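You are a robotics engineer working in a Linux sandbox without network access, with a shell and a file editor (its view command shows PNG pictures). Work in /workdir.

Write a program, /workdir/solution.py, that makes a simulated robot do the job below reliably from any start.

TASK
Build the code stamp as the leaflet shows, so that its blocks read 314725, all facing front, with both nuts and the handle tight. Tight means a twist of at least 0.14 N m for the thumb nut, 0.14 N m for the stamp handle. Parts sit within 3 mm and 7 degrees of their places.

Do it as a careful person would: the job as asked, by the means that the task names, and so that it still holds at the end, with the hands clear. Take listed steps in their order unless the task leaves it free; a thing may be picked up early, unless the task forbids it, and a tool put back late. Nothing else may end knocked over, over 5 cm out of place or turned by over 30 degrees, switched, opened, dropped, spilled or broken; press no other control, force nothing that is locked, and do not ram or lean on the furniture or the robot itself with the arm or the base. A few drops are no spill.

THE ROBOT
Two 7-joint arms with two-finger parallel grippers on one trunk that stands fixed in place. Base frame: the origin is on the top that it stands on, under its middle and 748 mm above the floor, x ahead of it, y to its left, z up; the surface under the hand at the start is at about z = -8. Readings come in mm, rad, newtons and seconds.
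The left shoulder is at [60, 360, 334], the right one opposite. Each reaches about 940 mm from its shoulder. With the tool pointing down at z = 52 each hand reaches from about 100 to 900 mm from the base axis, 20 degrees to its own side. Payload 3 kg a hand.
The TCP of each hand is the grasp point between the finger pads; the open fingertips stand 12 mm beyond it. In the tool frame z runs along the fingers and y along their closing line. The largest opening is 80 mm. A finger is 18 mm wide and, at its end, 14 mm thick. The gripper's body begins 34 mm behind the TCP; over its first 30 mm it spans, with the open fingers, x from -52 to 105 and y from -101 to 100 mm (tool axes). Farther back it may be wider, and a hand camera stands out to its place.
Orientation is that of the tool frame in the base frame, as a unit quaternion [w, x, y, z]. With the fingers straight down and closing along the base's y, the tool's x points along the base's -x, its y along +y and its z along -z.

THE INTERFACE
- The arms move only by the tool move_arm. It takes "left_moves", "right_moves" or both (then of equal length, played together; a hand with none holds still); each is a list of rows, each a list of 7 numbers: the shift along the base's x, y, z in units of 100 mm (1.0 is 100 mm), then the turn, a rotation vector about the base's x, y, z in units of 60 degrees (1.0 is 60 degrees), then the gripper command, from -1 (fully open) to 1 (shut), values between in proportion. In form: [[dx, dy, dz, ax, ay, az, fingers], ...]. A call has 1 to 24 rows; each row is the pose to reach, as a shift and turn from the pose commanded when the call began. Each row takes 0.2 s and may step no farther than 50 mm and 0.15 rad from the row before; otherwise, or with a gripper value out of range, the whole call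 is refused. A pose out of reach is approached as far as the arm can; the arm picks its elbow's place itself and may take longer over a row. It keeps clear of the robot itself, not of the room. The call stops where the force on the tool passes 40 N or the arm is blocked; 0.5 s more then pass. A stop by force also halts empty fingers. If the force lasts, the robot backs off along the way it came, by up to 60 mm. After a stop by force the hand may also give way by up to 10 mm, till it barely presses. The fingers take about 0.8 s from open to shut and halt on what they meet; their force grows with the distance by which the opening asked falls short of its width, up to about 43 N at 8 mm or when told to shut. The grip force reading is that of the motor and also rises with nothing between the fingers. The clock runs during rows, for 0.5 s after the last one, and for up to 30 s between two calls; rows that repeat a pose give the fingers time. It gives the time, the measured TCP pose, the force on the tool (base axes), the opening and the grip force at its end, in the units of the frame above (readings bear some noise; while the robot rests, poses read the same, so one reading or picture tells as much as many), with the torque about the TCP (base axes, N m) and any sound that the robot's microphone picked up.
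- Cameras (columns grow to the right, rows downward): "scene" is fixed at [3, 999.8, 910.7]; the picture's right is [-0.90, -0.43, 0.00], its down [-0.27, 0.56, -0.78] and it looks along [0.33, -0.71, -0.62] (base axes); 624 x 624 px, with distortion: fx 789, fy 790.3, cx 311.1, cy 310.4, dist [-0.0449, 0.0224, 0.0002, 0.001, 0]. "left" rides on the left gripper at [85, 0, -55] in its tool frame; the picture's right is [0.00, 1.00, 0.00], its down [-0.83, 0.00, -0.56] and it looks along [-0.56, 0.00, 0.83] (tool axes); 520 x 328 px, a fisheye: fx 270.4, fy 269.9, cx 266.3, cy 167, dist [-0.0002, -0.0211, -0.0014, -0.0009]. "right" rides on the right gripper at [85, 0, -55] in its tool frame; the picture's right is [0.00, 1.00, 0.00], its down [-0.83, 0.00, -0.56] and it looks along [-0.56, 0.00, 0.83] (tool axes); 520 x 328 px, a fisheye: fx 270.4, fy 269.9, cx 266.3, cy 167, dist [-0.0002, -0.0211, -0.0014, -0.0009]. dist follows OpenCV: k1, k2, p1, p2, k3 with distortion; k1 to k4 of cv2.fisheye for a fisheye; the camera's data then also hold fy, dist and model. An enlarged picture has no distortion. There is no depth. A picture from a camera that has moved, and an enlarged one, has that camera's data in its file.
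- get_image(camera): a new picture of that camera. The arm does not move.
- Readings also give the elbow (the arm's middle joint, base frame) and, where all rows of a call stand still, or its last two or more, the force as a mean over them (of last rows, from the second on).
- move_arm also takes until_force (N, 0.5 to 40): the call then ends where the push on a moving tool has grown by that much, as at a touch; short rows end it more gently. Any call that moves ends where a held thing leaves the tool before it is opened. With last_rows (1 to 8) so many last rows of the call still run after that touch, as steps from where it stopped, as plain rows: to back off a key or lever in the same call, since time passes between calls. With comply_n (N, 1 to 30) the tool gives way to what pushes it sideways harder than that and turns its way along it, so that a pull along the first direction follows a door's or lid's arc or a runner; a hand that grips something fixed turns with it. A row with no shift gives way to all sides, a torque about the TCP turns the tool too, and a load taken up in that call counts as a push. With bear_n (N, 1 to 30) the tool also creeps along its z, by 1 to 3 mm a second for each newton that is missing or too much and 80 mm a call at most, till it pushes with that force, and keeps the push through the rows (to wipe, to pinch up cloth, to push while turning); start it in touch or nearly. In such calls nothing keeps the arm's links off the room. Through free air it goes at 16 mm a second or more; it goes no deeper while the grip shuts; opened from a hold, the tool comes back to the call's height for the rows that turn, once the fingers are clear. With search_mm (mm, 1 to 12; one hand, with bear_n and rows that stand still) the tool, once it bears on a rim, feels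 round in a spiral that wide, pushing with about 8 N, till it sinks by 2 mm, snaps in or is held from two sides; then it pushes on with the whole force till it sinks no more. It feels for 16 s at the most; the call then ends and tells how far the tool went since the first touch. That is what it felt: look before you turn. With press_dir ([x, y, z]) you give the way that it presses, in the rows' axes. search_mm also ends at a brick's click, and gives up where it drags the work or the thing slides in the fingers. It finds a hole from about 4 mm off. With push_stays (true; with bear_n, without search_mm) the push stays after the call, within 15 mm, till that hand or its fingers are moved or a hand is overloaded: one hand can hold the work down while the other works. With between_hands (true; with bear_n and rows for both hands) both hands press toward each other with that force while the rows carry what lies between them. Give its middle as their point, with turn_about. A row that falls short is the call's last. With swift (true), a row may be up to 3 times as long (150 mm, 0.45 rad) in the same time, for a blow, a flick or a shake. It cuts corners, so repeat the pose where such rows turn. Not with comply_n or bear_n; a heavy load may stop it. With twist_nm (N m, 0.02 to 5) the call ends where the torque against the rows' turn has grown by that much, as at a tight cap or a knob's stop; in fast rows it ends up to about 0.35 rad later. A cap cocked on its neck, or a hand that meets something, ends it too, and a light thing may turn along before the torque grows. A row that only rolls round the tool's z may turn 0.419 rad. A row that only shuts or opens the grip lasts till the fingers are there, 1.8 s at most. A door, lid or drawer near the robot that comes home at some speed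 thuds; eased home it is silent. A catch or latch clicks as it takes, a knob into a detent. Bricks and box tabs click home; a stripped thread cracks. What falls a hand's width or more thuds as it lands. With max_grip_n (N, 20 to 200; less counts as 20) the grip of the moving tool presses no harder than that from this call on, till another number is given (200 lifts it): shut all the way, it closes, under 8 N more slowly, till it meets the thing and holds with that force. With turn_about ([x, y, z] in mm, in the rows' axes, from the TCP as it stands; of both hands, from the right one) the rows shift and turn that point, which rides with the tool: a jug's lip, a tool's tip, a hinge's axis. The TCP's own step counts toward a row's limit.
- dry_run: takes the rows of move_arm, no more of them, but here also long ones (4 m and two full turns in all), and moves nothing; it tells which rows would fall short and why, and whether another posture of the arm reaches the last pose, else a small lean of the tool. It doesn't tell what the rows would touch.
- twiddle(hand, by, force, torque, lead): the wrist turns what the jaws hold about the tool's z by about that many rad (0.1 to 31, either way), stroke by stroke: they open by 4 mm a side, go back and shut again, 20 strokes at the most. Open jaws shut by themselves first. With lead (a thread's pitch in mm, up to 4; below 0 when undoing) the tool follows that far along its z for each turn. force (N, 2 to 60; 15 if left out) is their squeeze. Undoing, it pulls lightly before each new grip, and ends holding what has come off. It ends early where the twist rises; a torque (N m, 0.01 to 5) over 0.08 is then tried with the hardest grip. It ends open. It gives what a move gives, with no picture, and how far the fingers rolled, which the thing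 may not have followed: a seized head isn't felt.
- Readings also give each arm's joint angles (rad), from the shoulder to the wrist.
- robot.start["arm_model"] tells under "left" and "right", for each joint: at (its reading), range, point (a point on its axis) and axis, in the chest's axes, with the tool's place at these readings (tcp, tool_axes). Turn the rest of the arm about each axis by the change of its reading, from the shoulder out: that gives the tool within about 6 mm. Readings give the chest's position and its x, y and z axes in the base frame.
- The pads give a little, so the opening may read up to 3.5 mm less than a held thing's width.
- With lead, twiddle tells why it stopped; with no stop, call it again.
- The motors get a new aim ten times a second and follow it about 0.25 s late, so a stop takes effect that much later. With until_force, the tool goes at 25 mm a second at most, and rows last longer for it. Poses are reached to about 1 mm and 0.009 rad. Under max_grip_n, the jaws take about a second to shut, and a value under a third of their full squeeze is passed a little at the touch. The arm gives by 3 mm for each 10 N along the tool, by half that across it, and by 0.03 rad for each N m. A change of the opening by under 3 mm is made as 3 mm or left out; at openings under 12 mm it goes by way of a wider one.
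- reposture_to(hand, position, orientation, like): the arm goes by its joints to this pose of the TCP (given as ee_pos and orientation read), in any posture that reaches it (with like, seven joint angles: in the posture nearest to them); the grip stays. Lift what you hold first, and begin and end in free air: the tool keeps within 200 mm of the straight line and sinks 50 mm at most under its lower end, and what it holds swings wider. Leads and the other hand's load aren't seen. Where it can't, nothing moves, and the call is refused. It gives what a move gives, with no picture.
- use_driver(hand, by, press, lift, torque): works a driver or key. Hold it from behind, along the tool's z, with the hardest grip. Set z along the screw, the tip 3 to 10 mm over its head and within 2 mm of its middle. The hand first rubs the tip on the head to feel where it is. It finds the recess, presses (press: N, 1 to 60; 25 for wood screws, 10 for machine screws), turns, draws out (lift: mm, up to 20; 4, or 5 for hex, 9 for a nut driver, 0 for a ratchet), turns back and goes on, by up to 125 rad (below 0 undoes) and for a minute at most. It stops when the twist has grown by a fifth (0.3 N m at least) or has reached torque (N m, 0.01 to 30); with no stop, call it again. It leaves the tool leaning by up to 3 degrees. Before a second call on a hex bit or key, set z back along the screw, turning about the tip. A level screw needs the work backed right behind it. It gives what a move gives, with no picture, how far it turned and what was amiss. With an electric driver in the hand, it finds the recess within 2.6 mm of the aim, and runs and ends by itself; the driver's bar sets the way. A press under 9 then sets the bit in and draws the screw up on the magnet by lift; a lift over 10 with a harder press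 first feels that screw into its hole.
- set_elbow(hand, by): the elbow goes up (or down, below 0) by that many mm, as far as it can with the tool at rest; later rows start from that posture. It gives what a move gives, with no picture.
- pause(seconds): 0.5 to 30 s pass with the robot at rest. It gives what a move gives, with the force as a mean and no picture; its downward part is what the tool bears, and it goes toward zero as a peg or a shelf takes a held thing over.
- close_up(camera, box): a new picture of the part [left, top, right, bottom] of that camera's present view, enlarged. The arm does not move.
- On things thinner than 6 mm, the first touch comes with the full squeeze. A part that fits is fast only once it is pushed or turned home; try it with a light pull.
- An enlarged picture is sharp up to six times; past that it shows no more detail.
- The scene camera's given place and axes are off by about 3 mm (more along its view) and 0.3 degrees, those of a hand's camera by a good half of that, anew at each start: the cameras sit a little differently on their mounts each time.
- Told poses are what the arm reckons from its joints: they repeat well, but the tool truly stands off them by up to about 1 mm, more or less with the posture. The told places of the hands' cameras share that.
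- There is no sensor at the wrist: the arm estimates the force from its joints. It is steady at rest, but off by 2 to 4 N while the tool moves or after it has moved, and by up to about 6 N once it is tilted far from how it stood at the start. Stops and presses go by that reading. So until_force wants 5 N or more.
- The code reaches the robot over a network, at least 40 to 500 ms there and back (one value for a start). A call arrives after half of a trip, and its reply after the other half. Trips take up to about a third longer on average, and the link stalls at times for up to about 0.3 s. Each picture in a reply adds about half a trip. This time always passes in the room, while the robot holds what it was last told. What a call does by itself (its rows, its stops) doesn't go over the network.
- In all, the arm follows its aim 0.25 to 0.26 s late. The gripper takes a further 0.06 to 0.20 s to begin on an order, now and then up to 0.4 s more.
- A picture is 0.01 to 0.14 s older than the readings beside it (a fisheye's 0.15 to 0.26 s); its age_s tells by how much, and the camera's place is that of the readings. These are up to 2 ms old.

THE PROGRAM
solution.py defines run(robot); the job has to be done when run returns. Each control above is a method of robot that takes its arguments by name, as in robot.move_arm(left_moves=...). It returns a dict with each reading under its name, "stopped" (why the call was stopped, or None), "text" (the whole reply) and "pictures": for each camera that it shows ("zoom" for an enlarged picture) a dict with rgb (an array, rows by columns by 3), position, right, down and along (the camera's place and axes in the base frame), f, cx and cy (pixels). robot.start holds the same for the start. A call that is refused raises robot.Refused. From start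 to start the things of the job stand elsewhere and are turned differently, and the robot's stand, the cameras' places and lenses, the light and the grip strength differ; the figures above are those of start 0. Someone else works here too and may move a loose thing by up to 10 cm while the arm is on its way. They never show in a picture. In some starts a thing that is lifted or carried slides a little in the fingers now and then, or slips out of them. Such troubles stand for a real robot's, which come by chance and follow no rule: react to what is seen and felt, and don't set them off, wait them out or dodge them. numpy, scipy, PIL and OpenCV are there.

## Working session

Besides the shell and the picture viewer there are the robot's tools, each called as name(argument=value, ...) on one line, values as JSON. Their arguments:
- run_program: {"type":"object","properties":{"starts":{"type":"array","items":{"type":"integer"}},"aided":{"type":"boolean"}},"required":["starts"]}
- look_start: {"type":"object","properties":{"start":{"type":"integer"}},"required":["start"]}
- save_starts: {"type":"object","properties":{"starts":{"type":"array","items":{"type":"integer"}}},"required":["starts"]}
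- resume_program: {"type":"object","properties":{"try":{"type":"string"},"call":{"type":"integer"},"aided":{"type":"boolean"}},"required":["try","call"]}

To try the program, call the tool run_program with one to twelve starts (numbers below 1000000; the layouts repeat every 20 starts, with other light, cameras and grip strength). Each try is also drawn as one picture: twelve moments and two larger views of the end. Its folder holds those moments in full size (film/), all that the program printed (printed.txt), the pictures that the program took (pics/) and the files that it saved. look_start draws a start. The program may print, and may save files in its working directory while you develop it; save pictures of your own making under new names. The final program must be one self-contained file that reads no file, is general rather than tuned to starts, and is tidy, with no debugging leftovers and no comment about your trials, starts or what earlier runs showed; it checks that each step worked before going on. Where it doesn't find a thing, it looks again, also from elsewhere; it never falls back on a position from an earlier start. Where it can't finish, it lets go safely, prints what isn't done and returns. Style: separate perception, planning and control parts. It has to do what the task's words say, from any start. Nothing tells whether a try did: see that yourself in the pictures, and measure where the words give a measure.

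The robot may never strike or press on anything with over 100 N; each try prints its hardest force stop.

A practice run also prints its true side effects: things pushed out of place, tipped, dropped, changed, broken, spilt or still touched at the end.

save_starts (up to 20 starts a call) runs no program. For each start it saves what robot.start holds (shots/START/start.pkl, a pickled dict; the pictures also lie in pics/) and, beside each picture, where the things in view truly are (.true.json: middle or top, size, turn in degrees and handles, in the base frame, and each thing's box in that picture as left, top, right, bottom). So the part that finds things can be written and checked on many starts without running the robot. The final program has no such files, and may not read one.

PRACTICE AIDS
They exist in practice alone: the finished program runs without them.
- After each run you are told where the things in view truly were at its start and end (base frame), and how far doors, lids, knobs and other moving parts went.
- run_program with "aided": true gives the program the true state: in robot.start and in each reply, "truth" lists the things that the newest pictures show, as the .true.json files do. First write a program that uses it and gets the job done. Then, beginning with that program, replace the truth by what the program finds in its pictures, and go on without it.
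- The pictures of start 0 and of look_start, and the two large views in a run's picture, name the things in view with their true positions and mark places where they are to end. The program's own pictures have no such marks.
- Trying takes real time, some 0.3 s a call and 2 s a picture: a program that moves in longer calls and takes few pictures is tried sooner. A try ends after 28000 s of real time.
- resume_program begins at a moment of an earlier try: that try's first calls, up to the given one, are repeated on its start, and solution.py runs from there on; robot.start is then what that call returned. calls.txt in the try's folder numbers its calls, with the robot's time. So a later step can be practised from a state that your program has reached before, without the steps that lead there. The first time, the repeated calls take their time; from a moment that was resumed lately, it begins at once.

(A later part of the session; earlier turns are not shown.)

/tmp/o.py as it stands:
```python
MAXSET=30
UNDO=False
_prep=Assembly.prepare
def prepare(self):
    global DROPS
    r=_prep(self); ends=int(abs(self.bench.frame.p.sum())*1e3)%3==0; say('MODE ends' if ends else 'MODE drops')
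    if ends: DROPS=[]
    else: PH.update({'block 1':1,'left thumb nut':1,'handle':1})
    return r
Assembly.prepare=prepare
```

View /tmp/a.png

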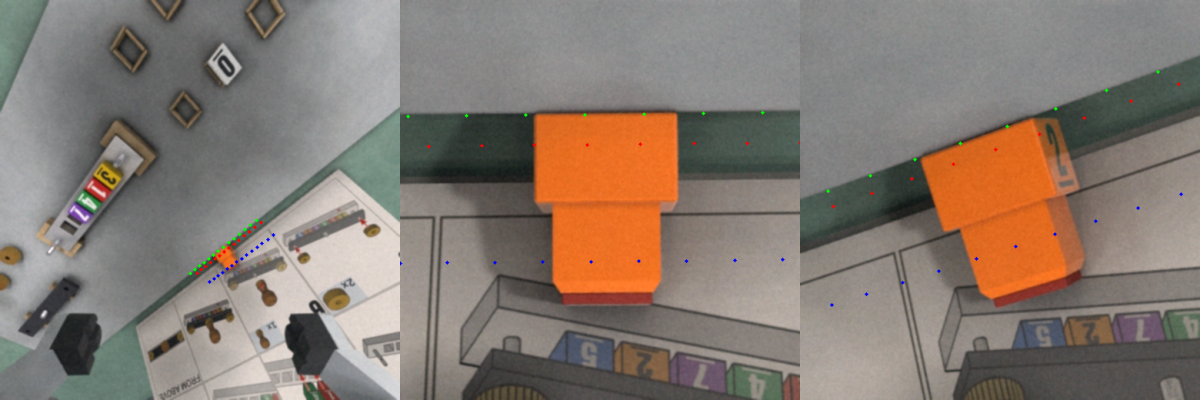

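```bash
cd /workdir && wc -l src/*.py solution.py && cat dev/build.py && cat dev/trace.py | head -150
```

```text
    21 src/00_header.py
   268 src/10_geometry.py
   148 src/20_models.py
   687 src/30_perception.py
   365 src/40_planning.py
   167 src/50_control.py
   586 src/60_job.py
  2242 solution.py
  4484 total
import glob,sys
s=''.join(open(f).read() for f in sorted(glob.glob('/workdir/src/*.py')))
open('/workdir/dev/lib.py','w').write(s)
for f in sys.argv[1:]: s+='\n\n'+open(f).read()
open('/workdir/solution.py','w').write(s)
compile(s,'solution.py','exec')
print(len(s.splitlines()),'lines')
# dev shim: logs pictures and calls, checkpoints for resume
import pickle,time,sys,functools,os,traceback
np.set_printoptions(suppress=True,linewidth=200)
LOG=[]; CALLS=[0]; TRACE=open('trace.txt','w'); JOB=[None]
def say(*a):
    print(f"[{CALLS[0]}|{JOB[0].arms[0].link.reading['clock']:.0f}s]",*a,file=TRACE); TRACE.flush()
def show(P,rel=True):
    if rel and JOB[0].bench: P=JOB[0].bench.frame.inverse()@P
    return f"{P.p.round(1)}{Rotation.from_matrix(P.R).as_euler('xyz',degrees=True).round(1)}"
_call=Link.call
def call(self,control,**k):
    CALLS[0]+=1
    r=_call(self,control,**k)
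    if control=='twiddle' or (control=='move_arm' and r['stopped'] and 'as was asked' not in r['stopped']) or 'twist_nm' in k:
        say(control,round(k.get('by',0),1),str(r['stopped'])[:85],[l for l in r['text'].split('\n') if not l.startswith(('left_','right_','chest','clock','stopped'))][:4] if control=='twiddle' else '',show(JOB[0].arm.pose) if JOB[0].arm else '',JOB[0].arm and JOB[0].arm.gap)
    if control=='dry_run' and 'fall short' in r['text']: say('  dry',r['text'][28:200].split(';')[0].split('(',1)[-1].replace('the arm ',''))
    odd={a:b for a,b in r.items() if 'times; it has' not in a and 'joints allow' not in a and not a.startswith(('left_','right_','chest','clock','stopped','text','pictures','truth','fingers rolled','strokes'))}
    if odd and control!='dry_run' and str(sorted(odd)) not in SEEN or 'sound' in str(odd) or 'heard' in str(odd): say('ODD',control,str(odd)[:300]); SEEN.add(str(sorted(odd)))
    if control=='close_up' and TRUTH and r.get('truth'): say('TRUTH',[(t['name'][-6:],t['centre'],t['yaw']) for t in (r['truth']['things'] if isinstance(r['truth'],dict) and 'things' in r['truth'] else r['truth']) if any(w in t['name'] for w in TRUTH)])
    return r
Link.call=call
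_look=Arm.look
def look(self,points):
    p=_look(self,points); j=JOB[0]; b=j.bench
    fr=sys._getframe(1)
    while fr and 'part' not in fr.f_locals: fr=fr.f_back
    LOG.append(dict(part=fr and fr.f_locals['part'].name,fitted=b and [q.name for q in b.fitted],tag=sys._getframe(2).f_code.co_name if sys._getframe(1).f_code.co_name=='view' else sys._getframe(1).f_code.co_name,call=CALLS[0],side=self.side,rgb=cv2.imencode('.jpg',p.rgb[...,::-1],[cv2.IMWRITE_JPEG_QUALITY,98,cv2.IMWRITE_JPEG_SAMPLING_FACTOR,cv2.IMWRITE_JPEG_SAMPLING_FACTOR_444])[1],f=p.f,c=p.centre,cam=(p.camera.R,p.camera.p),tool=(p.tool.R,p.tool.p),gap=p.gap,white=p.white,
        frame=b and (b.frame.R,b.frame.p),poses=b and {q.name:(q.pose.R,q.pose.p) for q in b.parts if q.pose is not None},load=j.load and (j.load[0].name,j.load[1].tool.R,j.load[1].tool.p)))
    return p
Arm.look=look
def wrapf(name,fmt):
    f=globals()[name]
    def g(*a,**k):
        t=time.process_time(); r=f(*a,**k); say(f'  {name}#{len(LOG)-1}',fmt(a,r),f'{time.process_time()-t:.1f}s'); return r
    globals()[name]=g
wrapf('measure',lambda a,r:f"{a[0].name} {show(r[0])} q{r[1]:.2f}")
wrapf('remeasure',lambda a,r:f"{show(r[0])} d{(r[0].p-a[2].p).round(1)} q{r[1]:.2f}")
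wrapf('measure_held',lambda a,r:f"d{show(a[2].inverse()@r[0],0)} q{r[1]:.2f} gap{a[1].gap}")
def wrapm(cls,name,fmt):
    f=getattr(cls,name)
    def g(self,*a,**k):
        t=time.process_time(); F=JOB[0].bench and JOB[0].bench.frame; r=f(self,*a,**k); say(f' {name}',fmt(self,a,r,F),f'{time.process_time()-t:.1f}s'); return r
    setattr(cls,name,g)
wrapm(Cell,'calibrate',lambda s,a,r,F:f"{s.arm.side} {show(s.bench.frame,0)} mount{(s.arm.mount.R@s.arm.correction.p).round(2)}")
wrapm(Cell,'survey',lambda s,a,r,F:f"#{len(LOG)-1} {np.round(a[:2])} "+' '.join(f"{p.name[-5:]}{s.bench.frame.local(p.middle).round().astype(int)}t{p.pose.tilt:.0f}" for p in s.bench.loose if p.pose is not None and s.bench.within(tile_at(*a[:2]),p,p.pose)).replace('ock ',''))
wrapm(Assembly,'plan',lambda s,a,r,F:r and f"{s.arm.side} j{s.arm.read('joint angles')[[0,2]].round(1)} final={r.final} cost{r.cost:.1f} w{r.grip.width}+{r.grip.play:.0f} pick{np.round(split_axes((a[0].pose@r.grip.tool).R)[0])},{np.degrees(split_axes((a[0].pose@r.grip.tool).R)[1]).round()} place{np.round(split_axes((r.target@r.grip.tool).R)[0])},{np.degrees(split_axes((r.target@r.grip.tool).R)[1]).round()} target{show(r.target)}")
wrapm(Assembly,'measure_seat',lambda s,a,r,F:f"#{len(LOG)-1} {show(F.inverse()@s.bench.frame,0)}")
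wrapm(Arm,'feel',lambda s,a,r,F:f"short {r:.1f} {(s.pose.p-a[0].p).round(1)} F{s.force} gap{s.gap} gf{s.read('finger_force')}")
wrapm(Bench,'match_hues',lambda s,a,r,F:f'{s.parts[0].paint.hue-45:.1f}')
_unwind=Arm.proof_torque
def unwind(s,o):
    r=_unwind(s,o); say(f' STATIC <{r:.2f}>'); return r
Arm.proof_torque=unwind
_untwist=Arm.untwist
def untwist(s):
    q=s.read('joint angles')[:3]; _untwist(s); say(' untwist',s.side,q.round(1),s.read('joint angles').round(1))
Arm.untwist=untwist
wrapf('measure_thread',lambda a,r:f"q{r[1]:.2f}")
wrapf('measure_stamp',lambda a,r:f"{show(r[0])} q{r[1]:.2f}")
_read=read_block
def read_block(*a):
    r=_read(*a)
    if r[2]<.8: say('   read',r[0],r[1],round(float(r[2]),2))
    return r
_recover=Assembly.recover
def recover(self,*a):
    say('SETBACK',sys.exc_info()[1] if sys.exc_info()[0] is Setback else traceback.format_exc().replace('\n','|')[-600:]); NSET[0]+=1
    if NSET[0]>MAXSET: raise SystemExit
    return _recover(self,*a)
Assembly.recover=recover
P2=lambda P:None if P is None else (P.R,P.p)
U2=lambda t:None if t is None else Pose(*t)
def state(j):
    b=j.bench; ix=b.parts.index
    return dict(call=CALLS[0],frame=P2(b.frame),fitted={ix(p):h for p,h in b.fitted.items()},tight=[ix(p) for p in j.tight],sight=[(q,ix(p),P2(P)) for q,p,P in b.sightings],arm=j.arms.index(j.arm),
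        arms=[dict(mount=P2(a.mount),correction=P2(a.correction),aim=P2(a.aim),white=a.white,offset=a.offset,opening=a.opening,aim_checks=a.aim_checks) for a in j.arms])
STATES={}
_persist=Assembly.persist; STEP=[0]; SKIP=[0]
def persist(self,step,*parts):
    if not parts: return _persist(self,step) if SKIP[0]<7 else None
    part=parts[0]
    STEP[0]=max(STEP[0]+1,10 if step.__name__=='tighten' else min(self.bench.wanted.index(part)+1,9))
    if STEP[0]<SKIP[0]: return
    STATES[round(self.arm.link.reading['clock'],1)]=dict(state(self),step=STEP[0]); say('=====',STEP[0],step.__name__,part.name)
    pickle.dump(STATES,open('states.pkl','wb'))
    if STEP[0]==STOP: raise SystemExit
    return _persist(self,step,*parts)
Assembly.persist=persist
wrapf('measure_on_axis',lambda a,r:f"{show(r[0])} q{r[1]:.2f}")
_init=Assembly.__init__
def init(self,robot):
    JOB[0]=self
    if robot.start['clock']>0:
        sts=pickle.load(open(RESUME+'/states.pkl','rb')); k=max(t for t in sts if t<robot.start['clock']+5); S=sts[k]; late=robot.start['clock']-k>5
        st=dict(robot.start); st['pictures']=LENS; st['arm_model']={n:{'point':[[60,y,0]],'range':[[-3.64774,2.07694]]*7} for n,y in (('left',360),('right',-360))}
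        st.update({a:b for a,b in robot.pause(seconds=.5).items() if a!='pictures'}); robot.start=st; CALLS[0]=S['call']+1
        _init(self,robot); SKIP[0]=S.get('step',len(S['fitted'])+1)
        b=self.bench=Bench(U2(S['frame']))
        self.tight={b.parts[i] for i in S['tight']}
        b.fitted={b.parts[i]:h for i,h in S['fitted'].items()}; b.sightings=[(q,b.parts[i],U2(P)) for q,i,P in S['sight']]; b.settle()
        self.arm=self.arms[S['arm']]
        for a,d in zip(self.arms,S['arms']):
            for n,v in d.items(): setattr(a,n,U2(v) if isinstance(v,tuple) else v)
            if late: a.lose_aim()
        self.prepare=lambda:True
    else:
        _init(self,robot); pickle.dump(robot.start['pictures'],open('lens.pkl','wb'))
Assembly.__init__=init
_build=Assembly.build
def build(self):
    try: _build(self)
    except Exception: say('END',traceback.format_exc()); raise
Assembly.build=build
_run=run
def run(robot):
    global LENS
    if robot.start['clock']>0:
        LENS=pickle.load(open(RESUME+'/lens.pkl','rb')); pickle.dump(LENS,open('lens.pkl','wb'))
    try: _run(robot)
    except SystemExit: print('dev stop')
    except Exception: say(traceback.format_exc()); raise
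    finally: pickle.dump(LOG,open('log.pkl','wb'))
SEEN=set(); TRUTH=(); RESUME=None; STOP=None; MAXSET=8; NSET=[0]
```

```bash
cd /workdir && cat src/00_header.py src/10_geometry.py src/20_models.py
```

```text
"""Builds the code stamp: six number blocks, the back plate, two thumb nuts and the handle.

The hand cameras are calibrated on the stamp frame. Every part is then found by its colour,
measured by fitting its model to edges, picked, measured again in the fingers, put in place
and checked. A part that has fallen over is stood up first.

Sections: geometry, models, perception, planning, control, the job. Lengths are in mm.
"""

from dataclasses import dataclass, replace
from functools import cache, cached_property, lru_cache
from itertools import islice, pairwise, product

import cv2
import numpy as np
from scipy.fft import dctn, idctn
from scipy.spatial.transform import Rotation

CODE = "314725"


# ----------------------------------------------------------------------------
# Geometry
# ----------------------------------------------------------------------------

UP = np.array([0.0, 0.0, 1.0])


def unit(v):
    v = np.asarray(v, float)
    return v / np.maximum(np.linalg.norm(v, axis=-1, keepdims=True), 1e-12)


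def turn(axis, degrees):
    """Rotation matrix about 'x', 'y' or 'z'."""
    k, R = "xyz".index(axis), np.eye(3)
    cos, sin = np.cos(np.radians(degrees)), np.sin(np.radians(degrees))
    R[k - 2, k - 2], R[k - 2, k - 1], R[k - 1, k - 2], R[k - 1, k - 1] = cos, -sin, sin, cos
    return R


def from_rotvec(w):
    return Rotation.from_rotvec(w).as_matrix()


def to_rotvec(R):
    return Rotation.from_matrix(R).as_rotvec()


def angle_between(a, b):
    return np.degrees(np.arccos(np.clip(unit(a) @ unit(b), -1, 1)))


def swing(a, b):
    """The smallest rotation that takes direction a to direction b."""
    axis = np.cross(a, b)
    if np.linalg.norm(axis) < 1e-9:
        axis = np.cross(a, [0.3, 0.8, 0.52])
    return from_rotvec(unit(axis) * np.radians(angle_between(a, b)))


def heading(v):
    return np.degrees(np.arctan2(v[1], v[0]))


def wrap(degrees):
    return (degrees + 180.0) % 360.0 - 180.0


class Pose:
    """A rigid transform: rotation R and position p (mm)."""

    def __init__(self, R=None, p=(0, 0, 0)):
        self.R = np.eye(3) if R is None else np.array(R, float)
        self.p = np.array(p, float)

    def __matmul__(self, other):
        return Pose(self.R @ other.R, self.R @ other.p + self.p)

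    def __call__(self, points):
        return np.asarray(points, float) @ self.R.T + self.p

    def inverse(self):
        return Pose(self.R.T, -self.R.T @ self.p)

    def local(self, points):
        return (np.asarray(points, float) - self.p) @ self.R

    def shifted(self, by):
        return Pose(self.R, self.p + by)

    def raised(self, height):
        return self.shifted(UP * height)

    def at_height(self, z):
        return Pose(self.R, [self.p[0], self.p[1], z])

    def nudged(self, step):
        """Shifted by step[:3] and turned about its own origin by step[3:]."""
        return Pose(from_rotvec(step[3:]) @ self.R, self.p + step[:3])

    def step_to(self, other):
        return np.r_[other.p - self.p, to_rotvec(other.R @ self.R.T)]

    def gap_to(self, other):
        """Distance (mm) and angle (degrees) to another pose."""
        step = self.step_to(other)
        return np.linalg.norm(step[:3]), np.degrees(np.linalg.norm(step[3:]))

    @property
    def yaw(self):
        return heading(self.R[:, 0])

    @property
    def tilt(self):
        return angle_between(self.R[:, 2], UP)


# Kinds of edges: against the background, within the part, and round a hole.
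OUTLINE, CREASE, HOLE = 0, 1, 2


class Box:
    """A box with rounded edges, given by two opposite corners."""

    def __init__(self, low, high, bevel=0.0, spacing=1.5, counts=None):
        self.low, self.high, self.bevel = np.array(low, float), np.array(high, float), bevel
        self.middle, self.half = (self.low + self.high) / 2, (self.high - self.low) / 2
        self.spacing, self.counts = spacing, counts

    @cached_property
    def ridges(self):
        """Points on the edges of the unrounded core, with their faces' normals."""
        middle, half, rows = self.middle, self.half, []
        for k, s, t in product(range(3), (-1, 1), (-1, 1)):
            along, first, second = np.eye(3)[k], s * np.eye(3)[k - 1], t * np.eye(3)[k - 2]
            count = self.counts[k] if self.counts else max(2, int(2 * half[k] / self.spacing))
            for x in np.linspace(-1, 1, count) * (half[k] - min(1.5, half[k] / 2)):
                point = middle + (half - self.bevel) * (first + second) + x * along
                rows.append([point, along, first, second])
        return np.array(rows).transpose(1, 0, 2)

    def edges(self, eye):
        points, along, first, second = self.ridges
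        sight = eye - points
        faces = ((sight * first).sum(1) > self.bevel) * 1 + ((sight * second).sum(1) > self.bevel)
        normals = unit(np.cross(along, sight))
        normals *= np.sign((normals * (first + second)).sum(1) + 1e-9)[:, None]
        outward = np.where((faces == 1)[:, None], normals, unit(first + second))
        kinds = np.where(faces == 1, OUTLINE, CREASE)
        return points + self.bevel * outward, normals, kinds, faces > 0

    def distance(self, points):
        beyond = np.abs(points - self.middle) - self.half + self.bevel
        return (np.linalg.norm(np.maximum(beyond, 0), axis=-1)
                + np.minimum(beyond.max(-1), 0) - self.bevel)

    @cached_property
    def hulls(self):
        return [np.array(list(product(*zip(self.low, self.high))))]

    def shifted(self, by):
        return Box(self.low + by, self.high + by, self.bevel, self.spacing, self.counts)

    def surface(self, spacing):
        """Points all over the faces."""
        lines = [np.linspace(a, b, int(np.ceil((b - a) / spacing)) + 1) for a, b in zip(self.low, self.high)]
        points = np.stack(np.meshgrid(*lines), -1).reshape(-1, 3)
        return points[((points == self.low) | (points == self.high)).any(1)]


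class Lathe:
    """A turned solid about a line parallel to z; profile rows are (radius, z), rising."""

    def __init__(self, profile, centre=(0, 0), spacing=1.5):
        self.profile = np.array(profile, float)
        self.centre = np.array([*centre, 0.0])
        self.spacing = spacing

    @cached_property
    def skin(self):
        """Points along the closed profile, and outward normals there."""
        line = np.vstack([[0, self.profile[0, 1]], self.profile, [0, self.profile[-1, 1]]])
        points, normals = [], []
        for a, b in pairwise(line):
            length = np.linalg.norm(b - a)
            if length > 1e-6:
                for t in np.linspace(0, 1, max(2, int(length / self.spacing) + 1)):
                    points.append(a + t * (b - a))
                    normals.append([(b - a)[1] / length, (a - b)[0] / length])
        return np.array(points), np.array(normals)

    def edges(self, eye):
        points, normals = self.skin
        count = max(16, int(2 * np.pi * points[:, 0].max() / self.spacing))
        around = np.linspace(0, 2 * np.pi, count + 1)
        radial = np.stack([np.cos(around), np.sin(around), 0 * around], -1)[:, None]
        grid = self.centre + radial * points[:, :1] + UP * points[:, 1:]
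        facing = radial * normals[:, :1] + UP * normals[:, 1:]
        seen = ((eye - grid) * facing).sum(-1)
        found, outward = [], []
        for a, b in ((np.s_[:-1], np.s_[1:]), (np.s_[:-1, :-1], np.s_[:-1, 1:])):
            flips = seen[a] * seen[b] < 0
            t = (seen[a][flips] / (seen[a][flips] - seen[b][flips]))[:, None]
            found.append(grid[a][flips] * (1 - t) + grid[b][flips] * t)
            outward.append(unit(facing[a][flips] * (1 - t) + facing[b][flips] * t))
        found, outward = np.vstack(found), np.vstack(outward)
        return found, outward, np.full(len(found), OUTLINE), np.ones(len(found), bool)

    def distance(self, points):
        """Distance to the surface, near enough for hiding and clearance tests."""
        radii, heights = self.profile.T
        z = points[..., 2]
        radius = np.linalg.norm((points - self.centre)[..., :2], axis=-1)
        side = radius - np.interp(z, heights, radii)
        ends = np.maximum(heights[0] - z, z - heights[-1])
        return (np.hypot(np.maximum(side, 0), np.maximum(ends, 0))
                + np.minimum(np.maximum(side, ends), 0))

    @cached_property
    def hulls(self):
        around = np.linspace(0, 2 * np.pi, 20, endpoint=False)
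        ring = np.stack([np.cos(around), np.sin(around), 0 * around], -1)
        rings = [self.centre + ring * r + UP * z for r, z in self.profile]
        return [np.vstack(pair) for pair in pairwise(rings)]

    def shifted(self, by):
        return Lathe(self.profile + [0, by[2]], (self.centre + by)[:2], self.spacing)


class Rim:
    """A line drawn on a face that looks along +z (or -z), such as the lip of a hole."""

    def __init__(self, points, tangents, centre, kind, facing=1):
        self.points, self.tangents = np.array(points, float), np.array(tangents, float)
        self.centre, self.kind, self.facing = np.array(centre, float), kind, facing

    @classmethod
    def circle(cls, centre, radius, count, kind=HOLE, facing=1):
        around = np.linspace(0, 2 * np.pi, count, endpoint=False)
        radial = np.stack([np.cos(around), np.sin(around), 0 * around], -1)
        return cls(centre + radius * radial, np.cross(UP, radial), centre, kind, facing)

    @classmethod
    def rectangle(cls, centre, width, depth, count=6):
        points, tangents = [], []
        half = np.array([width, depth, 0]) / 2
        for k, side, t in product((0, 1), (-1, 1), np.linspace(-0.75, 0.75, count)):
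            points.append(centre + half * (side * np.eye(3)[k] + t * np.eye(3)[1 - k]))
            tangents.append(np.eye(3)[1 - k])
        return cls(points, tangents, centre, HOLE)

    def edges(self, eye):
        sight = unit(eye - self.points)
        normals = unit(np.cross(self.tangents, sight))
        normals *= np.sign((normals * (self.points - self.centre)).sum(1))[:, None]
        return self.points, normals, np.full(len(sight), self.kind), sight[:, 2] * self.facing > 0.2


class Shape:
    """The solids of a part and the rims on them, in the part's own frame."""

    MARCH = np.r_[1.0:10:1.0, 10:40:2.0, 40:100:4.0]

    def __init__(self, solids, rims=(), unseen=()):
        self.drawn = list(solids) + list(rims)
        self.solids = list(solids) + list(unseen)
        self.hulls = [hull for solid in self.solids for hull in solid.hulls]
        self.corners = np.vstack(self.hulls)
        self.middle = (self.corners.min(0) + self.corners.max(0)) / 2
        self.radius = np.linalg.norm(self.corners - self.middle, axis=1).max()

    def distance(self, points):
        return np.min([solid.distance(points) for solid in self.solids], axis=0)

    def blocks(self, points, directions):
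        """Whether rays from the points run into the shape."""
        steps = points[:, None] + directions[:, None] * self.MARCH[:, None]
        return self.distance(steps).min(1) < -0.15

    def edges(self, eye):
        """Edge points seen from the eye, their outward normals across the sight, and kinds."""
        points, normals, kinds, shown = map(np.concatenate, zip(*(d.edges(eye) for d in self.drawn)))
        points, normals, kinds = points[shown], normals[shown], kinds[shown]
        sight = unit(eye - points)
        backed = (kinds == OUTLINE) & self.blocks(points + 0.4 * normals, -sight)
        kinds = np.where(backed, CREASE, kinds)
        shown = ~self.blocks(points, sight)
        return points[shown], normals[shown], kinds[shown]


# ----------------------------------------------------------------------------
# Models of the kit and of the gripper
# ----------------------------------------------------------------------------

# The frame's origin is the middle of its top face: x runs along the row, -y is the front.
BOARD_Z, TABLE_Z = -19.0, -31.0
POCKETS_X = (np.arange(6) - 2.5) * 20.0
POSTS_X = (-74.0, 74.0)
POST_TOP, PLATE_TOP, STUD_HEIGHT = 33.0, 23.0, 10.0
CLEAR_Z = 62.0

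FRAME = Shape(
    [Box([-86, -18, -14], [86, 18, 0], 0.3, counts=(44, 10, 3))]
    + [Lathe([(2.8, 0), (2.8, 21), (3, 21.2), (3, 32.2), (2.2, POST_TOP)], (x, 0), 2.5) for x in POSTS_X],
    [Rim.rectangle(np.array([x, 0, 0]), 15.0, 18.9) for x in POCKETS_X],
    unseen=[Box([min(68 * s, 95 * s), -27, BOARD_Z], [max(68 * s, 95 * s), 27, -4]) for s in (-1, 1)])

BLOCK = Shape(
    [Box([-8.5, -12, 0.9], [8.5, 12, 16], 0.6), Box([-7.1, -9.1, -13], [7.1, 9.1, 3], 0.5)],
    unseen=[Box([-5.5, -7.5, -16], [5.5, 7.5, -13])])

# The print on the blocks' tops, one character to the mm, with the bar at the front.
DIGITS = dict(zip("3147250", np.float32([[[mark == "#" for mark in word] for word in line.split()] for line in """\
............  ............  ............  ............  ............  ............  ............
...#####....  ......###...  ....#####...  ..########..  ....#####...  ..########..  ....####....
..#######...  .....####...  ....#####...  ..########..  ...#######..  ..########..  ...######...
..########..  ...######...  ...######...  ..########..  ..########..  ..########..  ..########..
.####.####..  ...######...  ...######...  ......####..  ..####.####.  ..####......  ..########..
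.####..###..  ...#.####...  ...######...  ......####..  ..###..####.  ..###.......  ..###..###..
......####..  .....####...  ...##.###...  ......###...  ..###..####.  ..#######...  ..###..###..
.....#####..  .....####...  ..###.###...  .....####...  ..###..####.  ..########..  ..###..###..
.....####...  .....####...  ..###.###...  .....####...  .......###..  ..########..  ..###..###..
.....#####..  .....####...  ..###.###...  ....####....  ......####..  ..###..####.  ..###..###..
......####..  .....####...  ..##..###...  ....####....  .....####...  .......####.  ..###..###..
.......###..  .....####...  .###..###...  ....####....  ....####....  .......####.  ..###..###..
.####..###..  .....####...  .#########..  ...####.....  ....####....  ..###..####.  ..###..###..
.####..###..  .....####...  .#########..  ...####.....  ...####.....  ..###..####.  ..###..###..
.####.####..  .....####...  .#########..  ...####.....  ...###......  ..###..###..  ..########..
..########..  .....####...  ......####..  ...####.....  ..#########.  ..########..  ..########..
..#######...  .....####...  ......###...  ...####.....  ..#########.  ..########..  ...######...
...#####....  .....####...  ......###...  ...####.....  ..#########.  ...######...  ....####....
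............  ............  ............  ............  ............  ............  ............
.##########.  .##########.  .##########.  .##########.  .##########.  .##########.  .##########.
.##########.  .##########.  .##########.  .##########.  .##########.  .##########.  .##########.
............  ............  ............  ............  ............  ............  ............
""".splitlines()]).swapaxes(0, 1)))

PLATE = Shape(
    [Box([-86, -14, -8], [86, 14, 0], 0.4, counts=(44, 10, 3)),
     Lathe([(4, 0), (4, STUD_HEIGHT - 0.8), (3.2, STUD_HEIGHT)], spacing=2.0)],
    [Rim.circle(np.array([x, 0, 0]), 3.9, 14, CREASE) for x in POSTS_X])

NUT = Shape(
    [Lathe([(7.5, -7.5), (7.5, -3.5), (12.9, -3.49), (12.9, 7.5)], spacing=1.0)],
    [Rim.circle(7.5 * UP, 3.3, 32), Rim.circle(-7.5 * UP, 4.2, 32, CREASE, -1)])

HANDLE = Shape(
    [Lathe([(13, 0), (13, 12.9), (12.3, 12.91), (9.3, 24.3), (10.6, 33.4), (17.9, 46), (17.9, 60.8),
            (16.6, 64), (9.7, 70), (1, 71.5)])],
    [Rim.circle(np.array([0, 0, 12.9]), 13, 54, CREASE)])

# The ends of the posts and of the stud that stand out of the plate, by their x in the frame.
THREADS = {x: Shape([Lathe([(radius, PLATE_TOP - 4), (radius, POST_TOP - 0.9), (radius - 0.8, POST_TOP)], (x, 0), 0.6)],
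                    unseen=[Box([x - 12, -14, PLATE_TOP - 8], [x + 12, 14, PLATE_TOP + 1])])
           for x, radius in ((POSTS_X[0], 3), (POSTS_X[1], 3), (0, 4))}

# The kit's board with its ribs, rests and peg; the leaflet and the wall behind it, the basket on its left.
BOARD = Box([-390, -120, TABLE_Z], [390, 180, BOARD_Z])
BENCH = Shape(
    [BOARD]
    + [Box([x - 11, y - 14, BOARD_Z], [x + 11, y + 14, BOARD_Z + 6])
       for x in (-150, -200, -250, -300) for y in (-50, 20)]
    + [Box([x - 5, 29, BOARD_Z], [x + 5, 71, BOARD_Z + 10]) for x in (180, 280)]
    + [Box([291, -46, BOARD_Z], [299, -38, BOARD_Z + 9])]
    + [Box([-280, 195 + 14 * k, TABLE_Z], [280, 700, 10 + 40 * k]) for k in range(7)]
    + [Box([-700, 400, TABLE_Z], [700, 700, 900]), Box([-700, -70, TABLE_Z], [-405, 700, 36]),
       Box([-700, -50, TABLE_Z], [-437, 700, 60]), Box([-700, -50, TABLE_Z], [-455, 700, 90])])


@dataclass(eq=False)
class Kind:
    """What parts of one kind have in common; all in the part's own frame."""

    shape: Shape
    rests: list     # directions that can point up when it lies on the board, upright first
    topples: list   # for each of these, the tilt from which it still settles there
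    sides: list     # ways to close the fingers on it: (angle about z, width)
    holds: list     # (height of the spot between the pads, how far that lies beyond the TCP)
    entry: float    # how far above its place it meets the pocket, post or stud
    pitch: float = 0.0

    @cached_property
    def faces(self):
        """The rests together with their opposites on a part's sides, each with its topple."""
        return [(unit(up) * [sign, sign, 1], topple) for up, topple in zip(self.rests, self.topples)
                for sign in (1, -1) if sign > 0 or any(up[:2])]


ALL_ROUND = list(range(0, 360, 15))
BLOCKS = Kind(BLOCK, [UP, [1, 0, 0], [0, 1, 0], -UP], [4, 24, 20, 0],
              [(90, 24), (270, 24), (0, 17), (180, 17)], [(8.5, 6), (9, 9), (12, 9)], entry=17)
PLATES = Kind(PLATE, [UP], [28], [(90, 28), (270, 28)], [(-4, 6), (-4, 10)], entry=18)
NUTS = Kind(NUT, [UP, [0, 1, 0], -UP], [26, 10, 0],
            [(angle, 26) for angle in ALL_ROUND], [(2, 4.5), (2, 8), (-1, 8)], entry=10, pitch=1.0)
HANDLES = Kind(HANDLE, [UP, [0, 0.994, 0.108], -UP], [0, 16, 0],
               [(angle, 36) for angle in ALL_ROUND], [(53.5, 3), (53.5, 7)], entry=10, pitch=1.25)

# The turns about z that leave a part as it was.
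SPINS = {BLOCKS: [0], PLATES: [0, 180], NUTS: ALL_ROUND[::2], HANDLES: ALL_ROUND[::2]}


# The tool frame with the fingers straight down and the camera towards the robot.
DOWN = np.diag([-1.0, 1.0, -1.0])
FINGER_TIP = 12.0


def mirrored(low, high):
    """The box between two corners and its mirror image in y."""
    return [Box(low, high), Box([low[0], -high[1], low[2]], [high[0], -low[1], high[2]])]


def pads(gap):
    return mirrored([-9, gap / 2, -6], [9, gap / 2 + 9.5, FINGER_TIP])


def fingers(gap):
    return (mirrored([-9, gap / 2, -6], [9, gap / 2 + 14, FINGER_TIP])
            + mirrored([-10, gap / 2 + 6, -16], [10, gap / 2 + 20, -6])
            + mirrored([-11, gap / 2 + 10, -34], [11, gap / 2 + 26, -16]))


HAND_BODY = [Box([-20, -102, -60], [20, 102, -34]), Box([-29, -102, -103], [29, 102, -60]),
             Box([-52, -22, -85], [-28, 22, -42]), Box([72, -15, -78], [107, 15, -40]),
             Box([-46, -92, -150], [46, 92, -103]), Box([-60, -60, -260], [60, 60, -150])]
HAND_POINTS = np.vstack([box.surface(9.0) for box in HAND_BODY])
PALM_POINTS = HAND_POINTS[np.linalg.norm(HAND_POINTS, axis=1) < 70]


@cache
def finger_points(gap):
    return np.vstack([box.surface(4.0) for box in fingers(gap)])


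UPPER_ARM, FOREARM, WRIST = 327.0, 393.0, 207.0
LOWER_BALL = np.array([turn("z", yaw) @ turn("y", tilt) @ -UP
                       for tilt in range(0, 91, 18) for yaw in np.linspace(0, 360, 1 + tilt // 5)])
```

```bash
cd /workdir && printf "MAXSET=14\n" > /tmp/o.py; python3 dev/build.py dev/trace.py /tmp/o.py
```

```text
2370 lines
```

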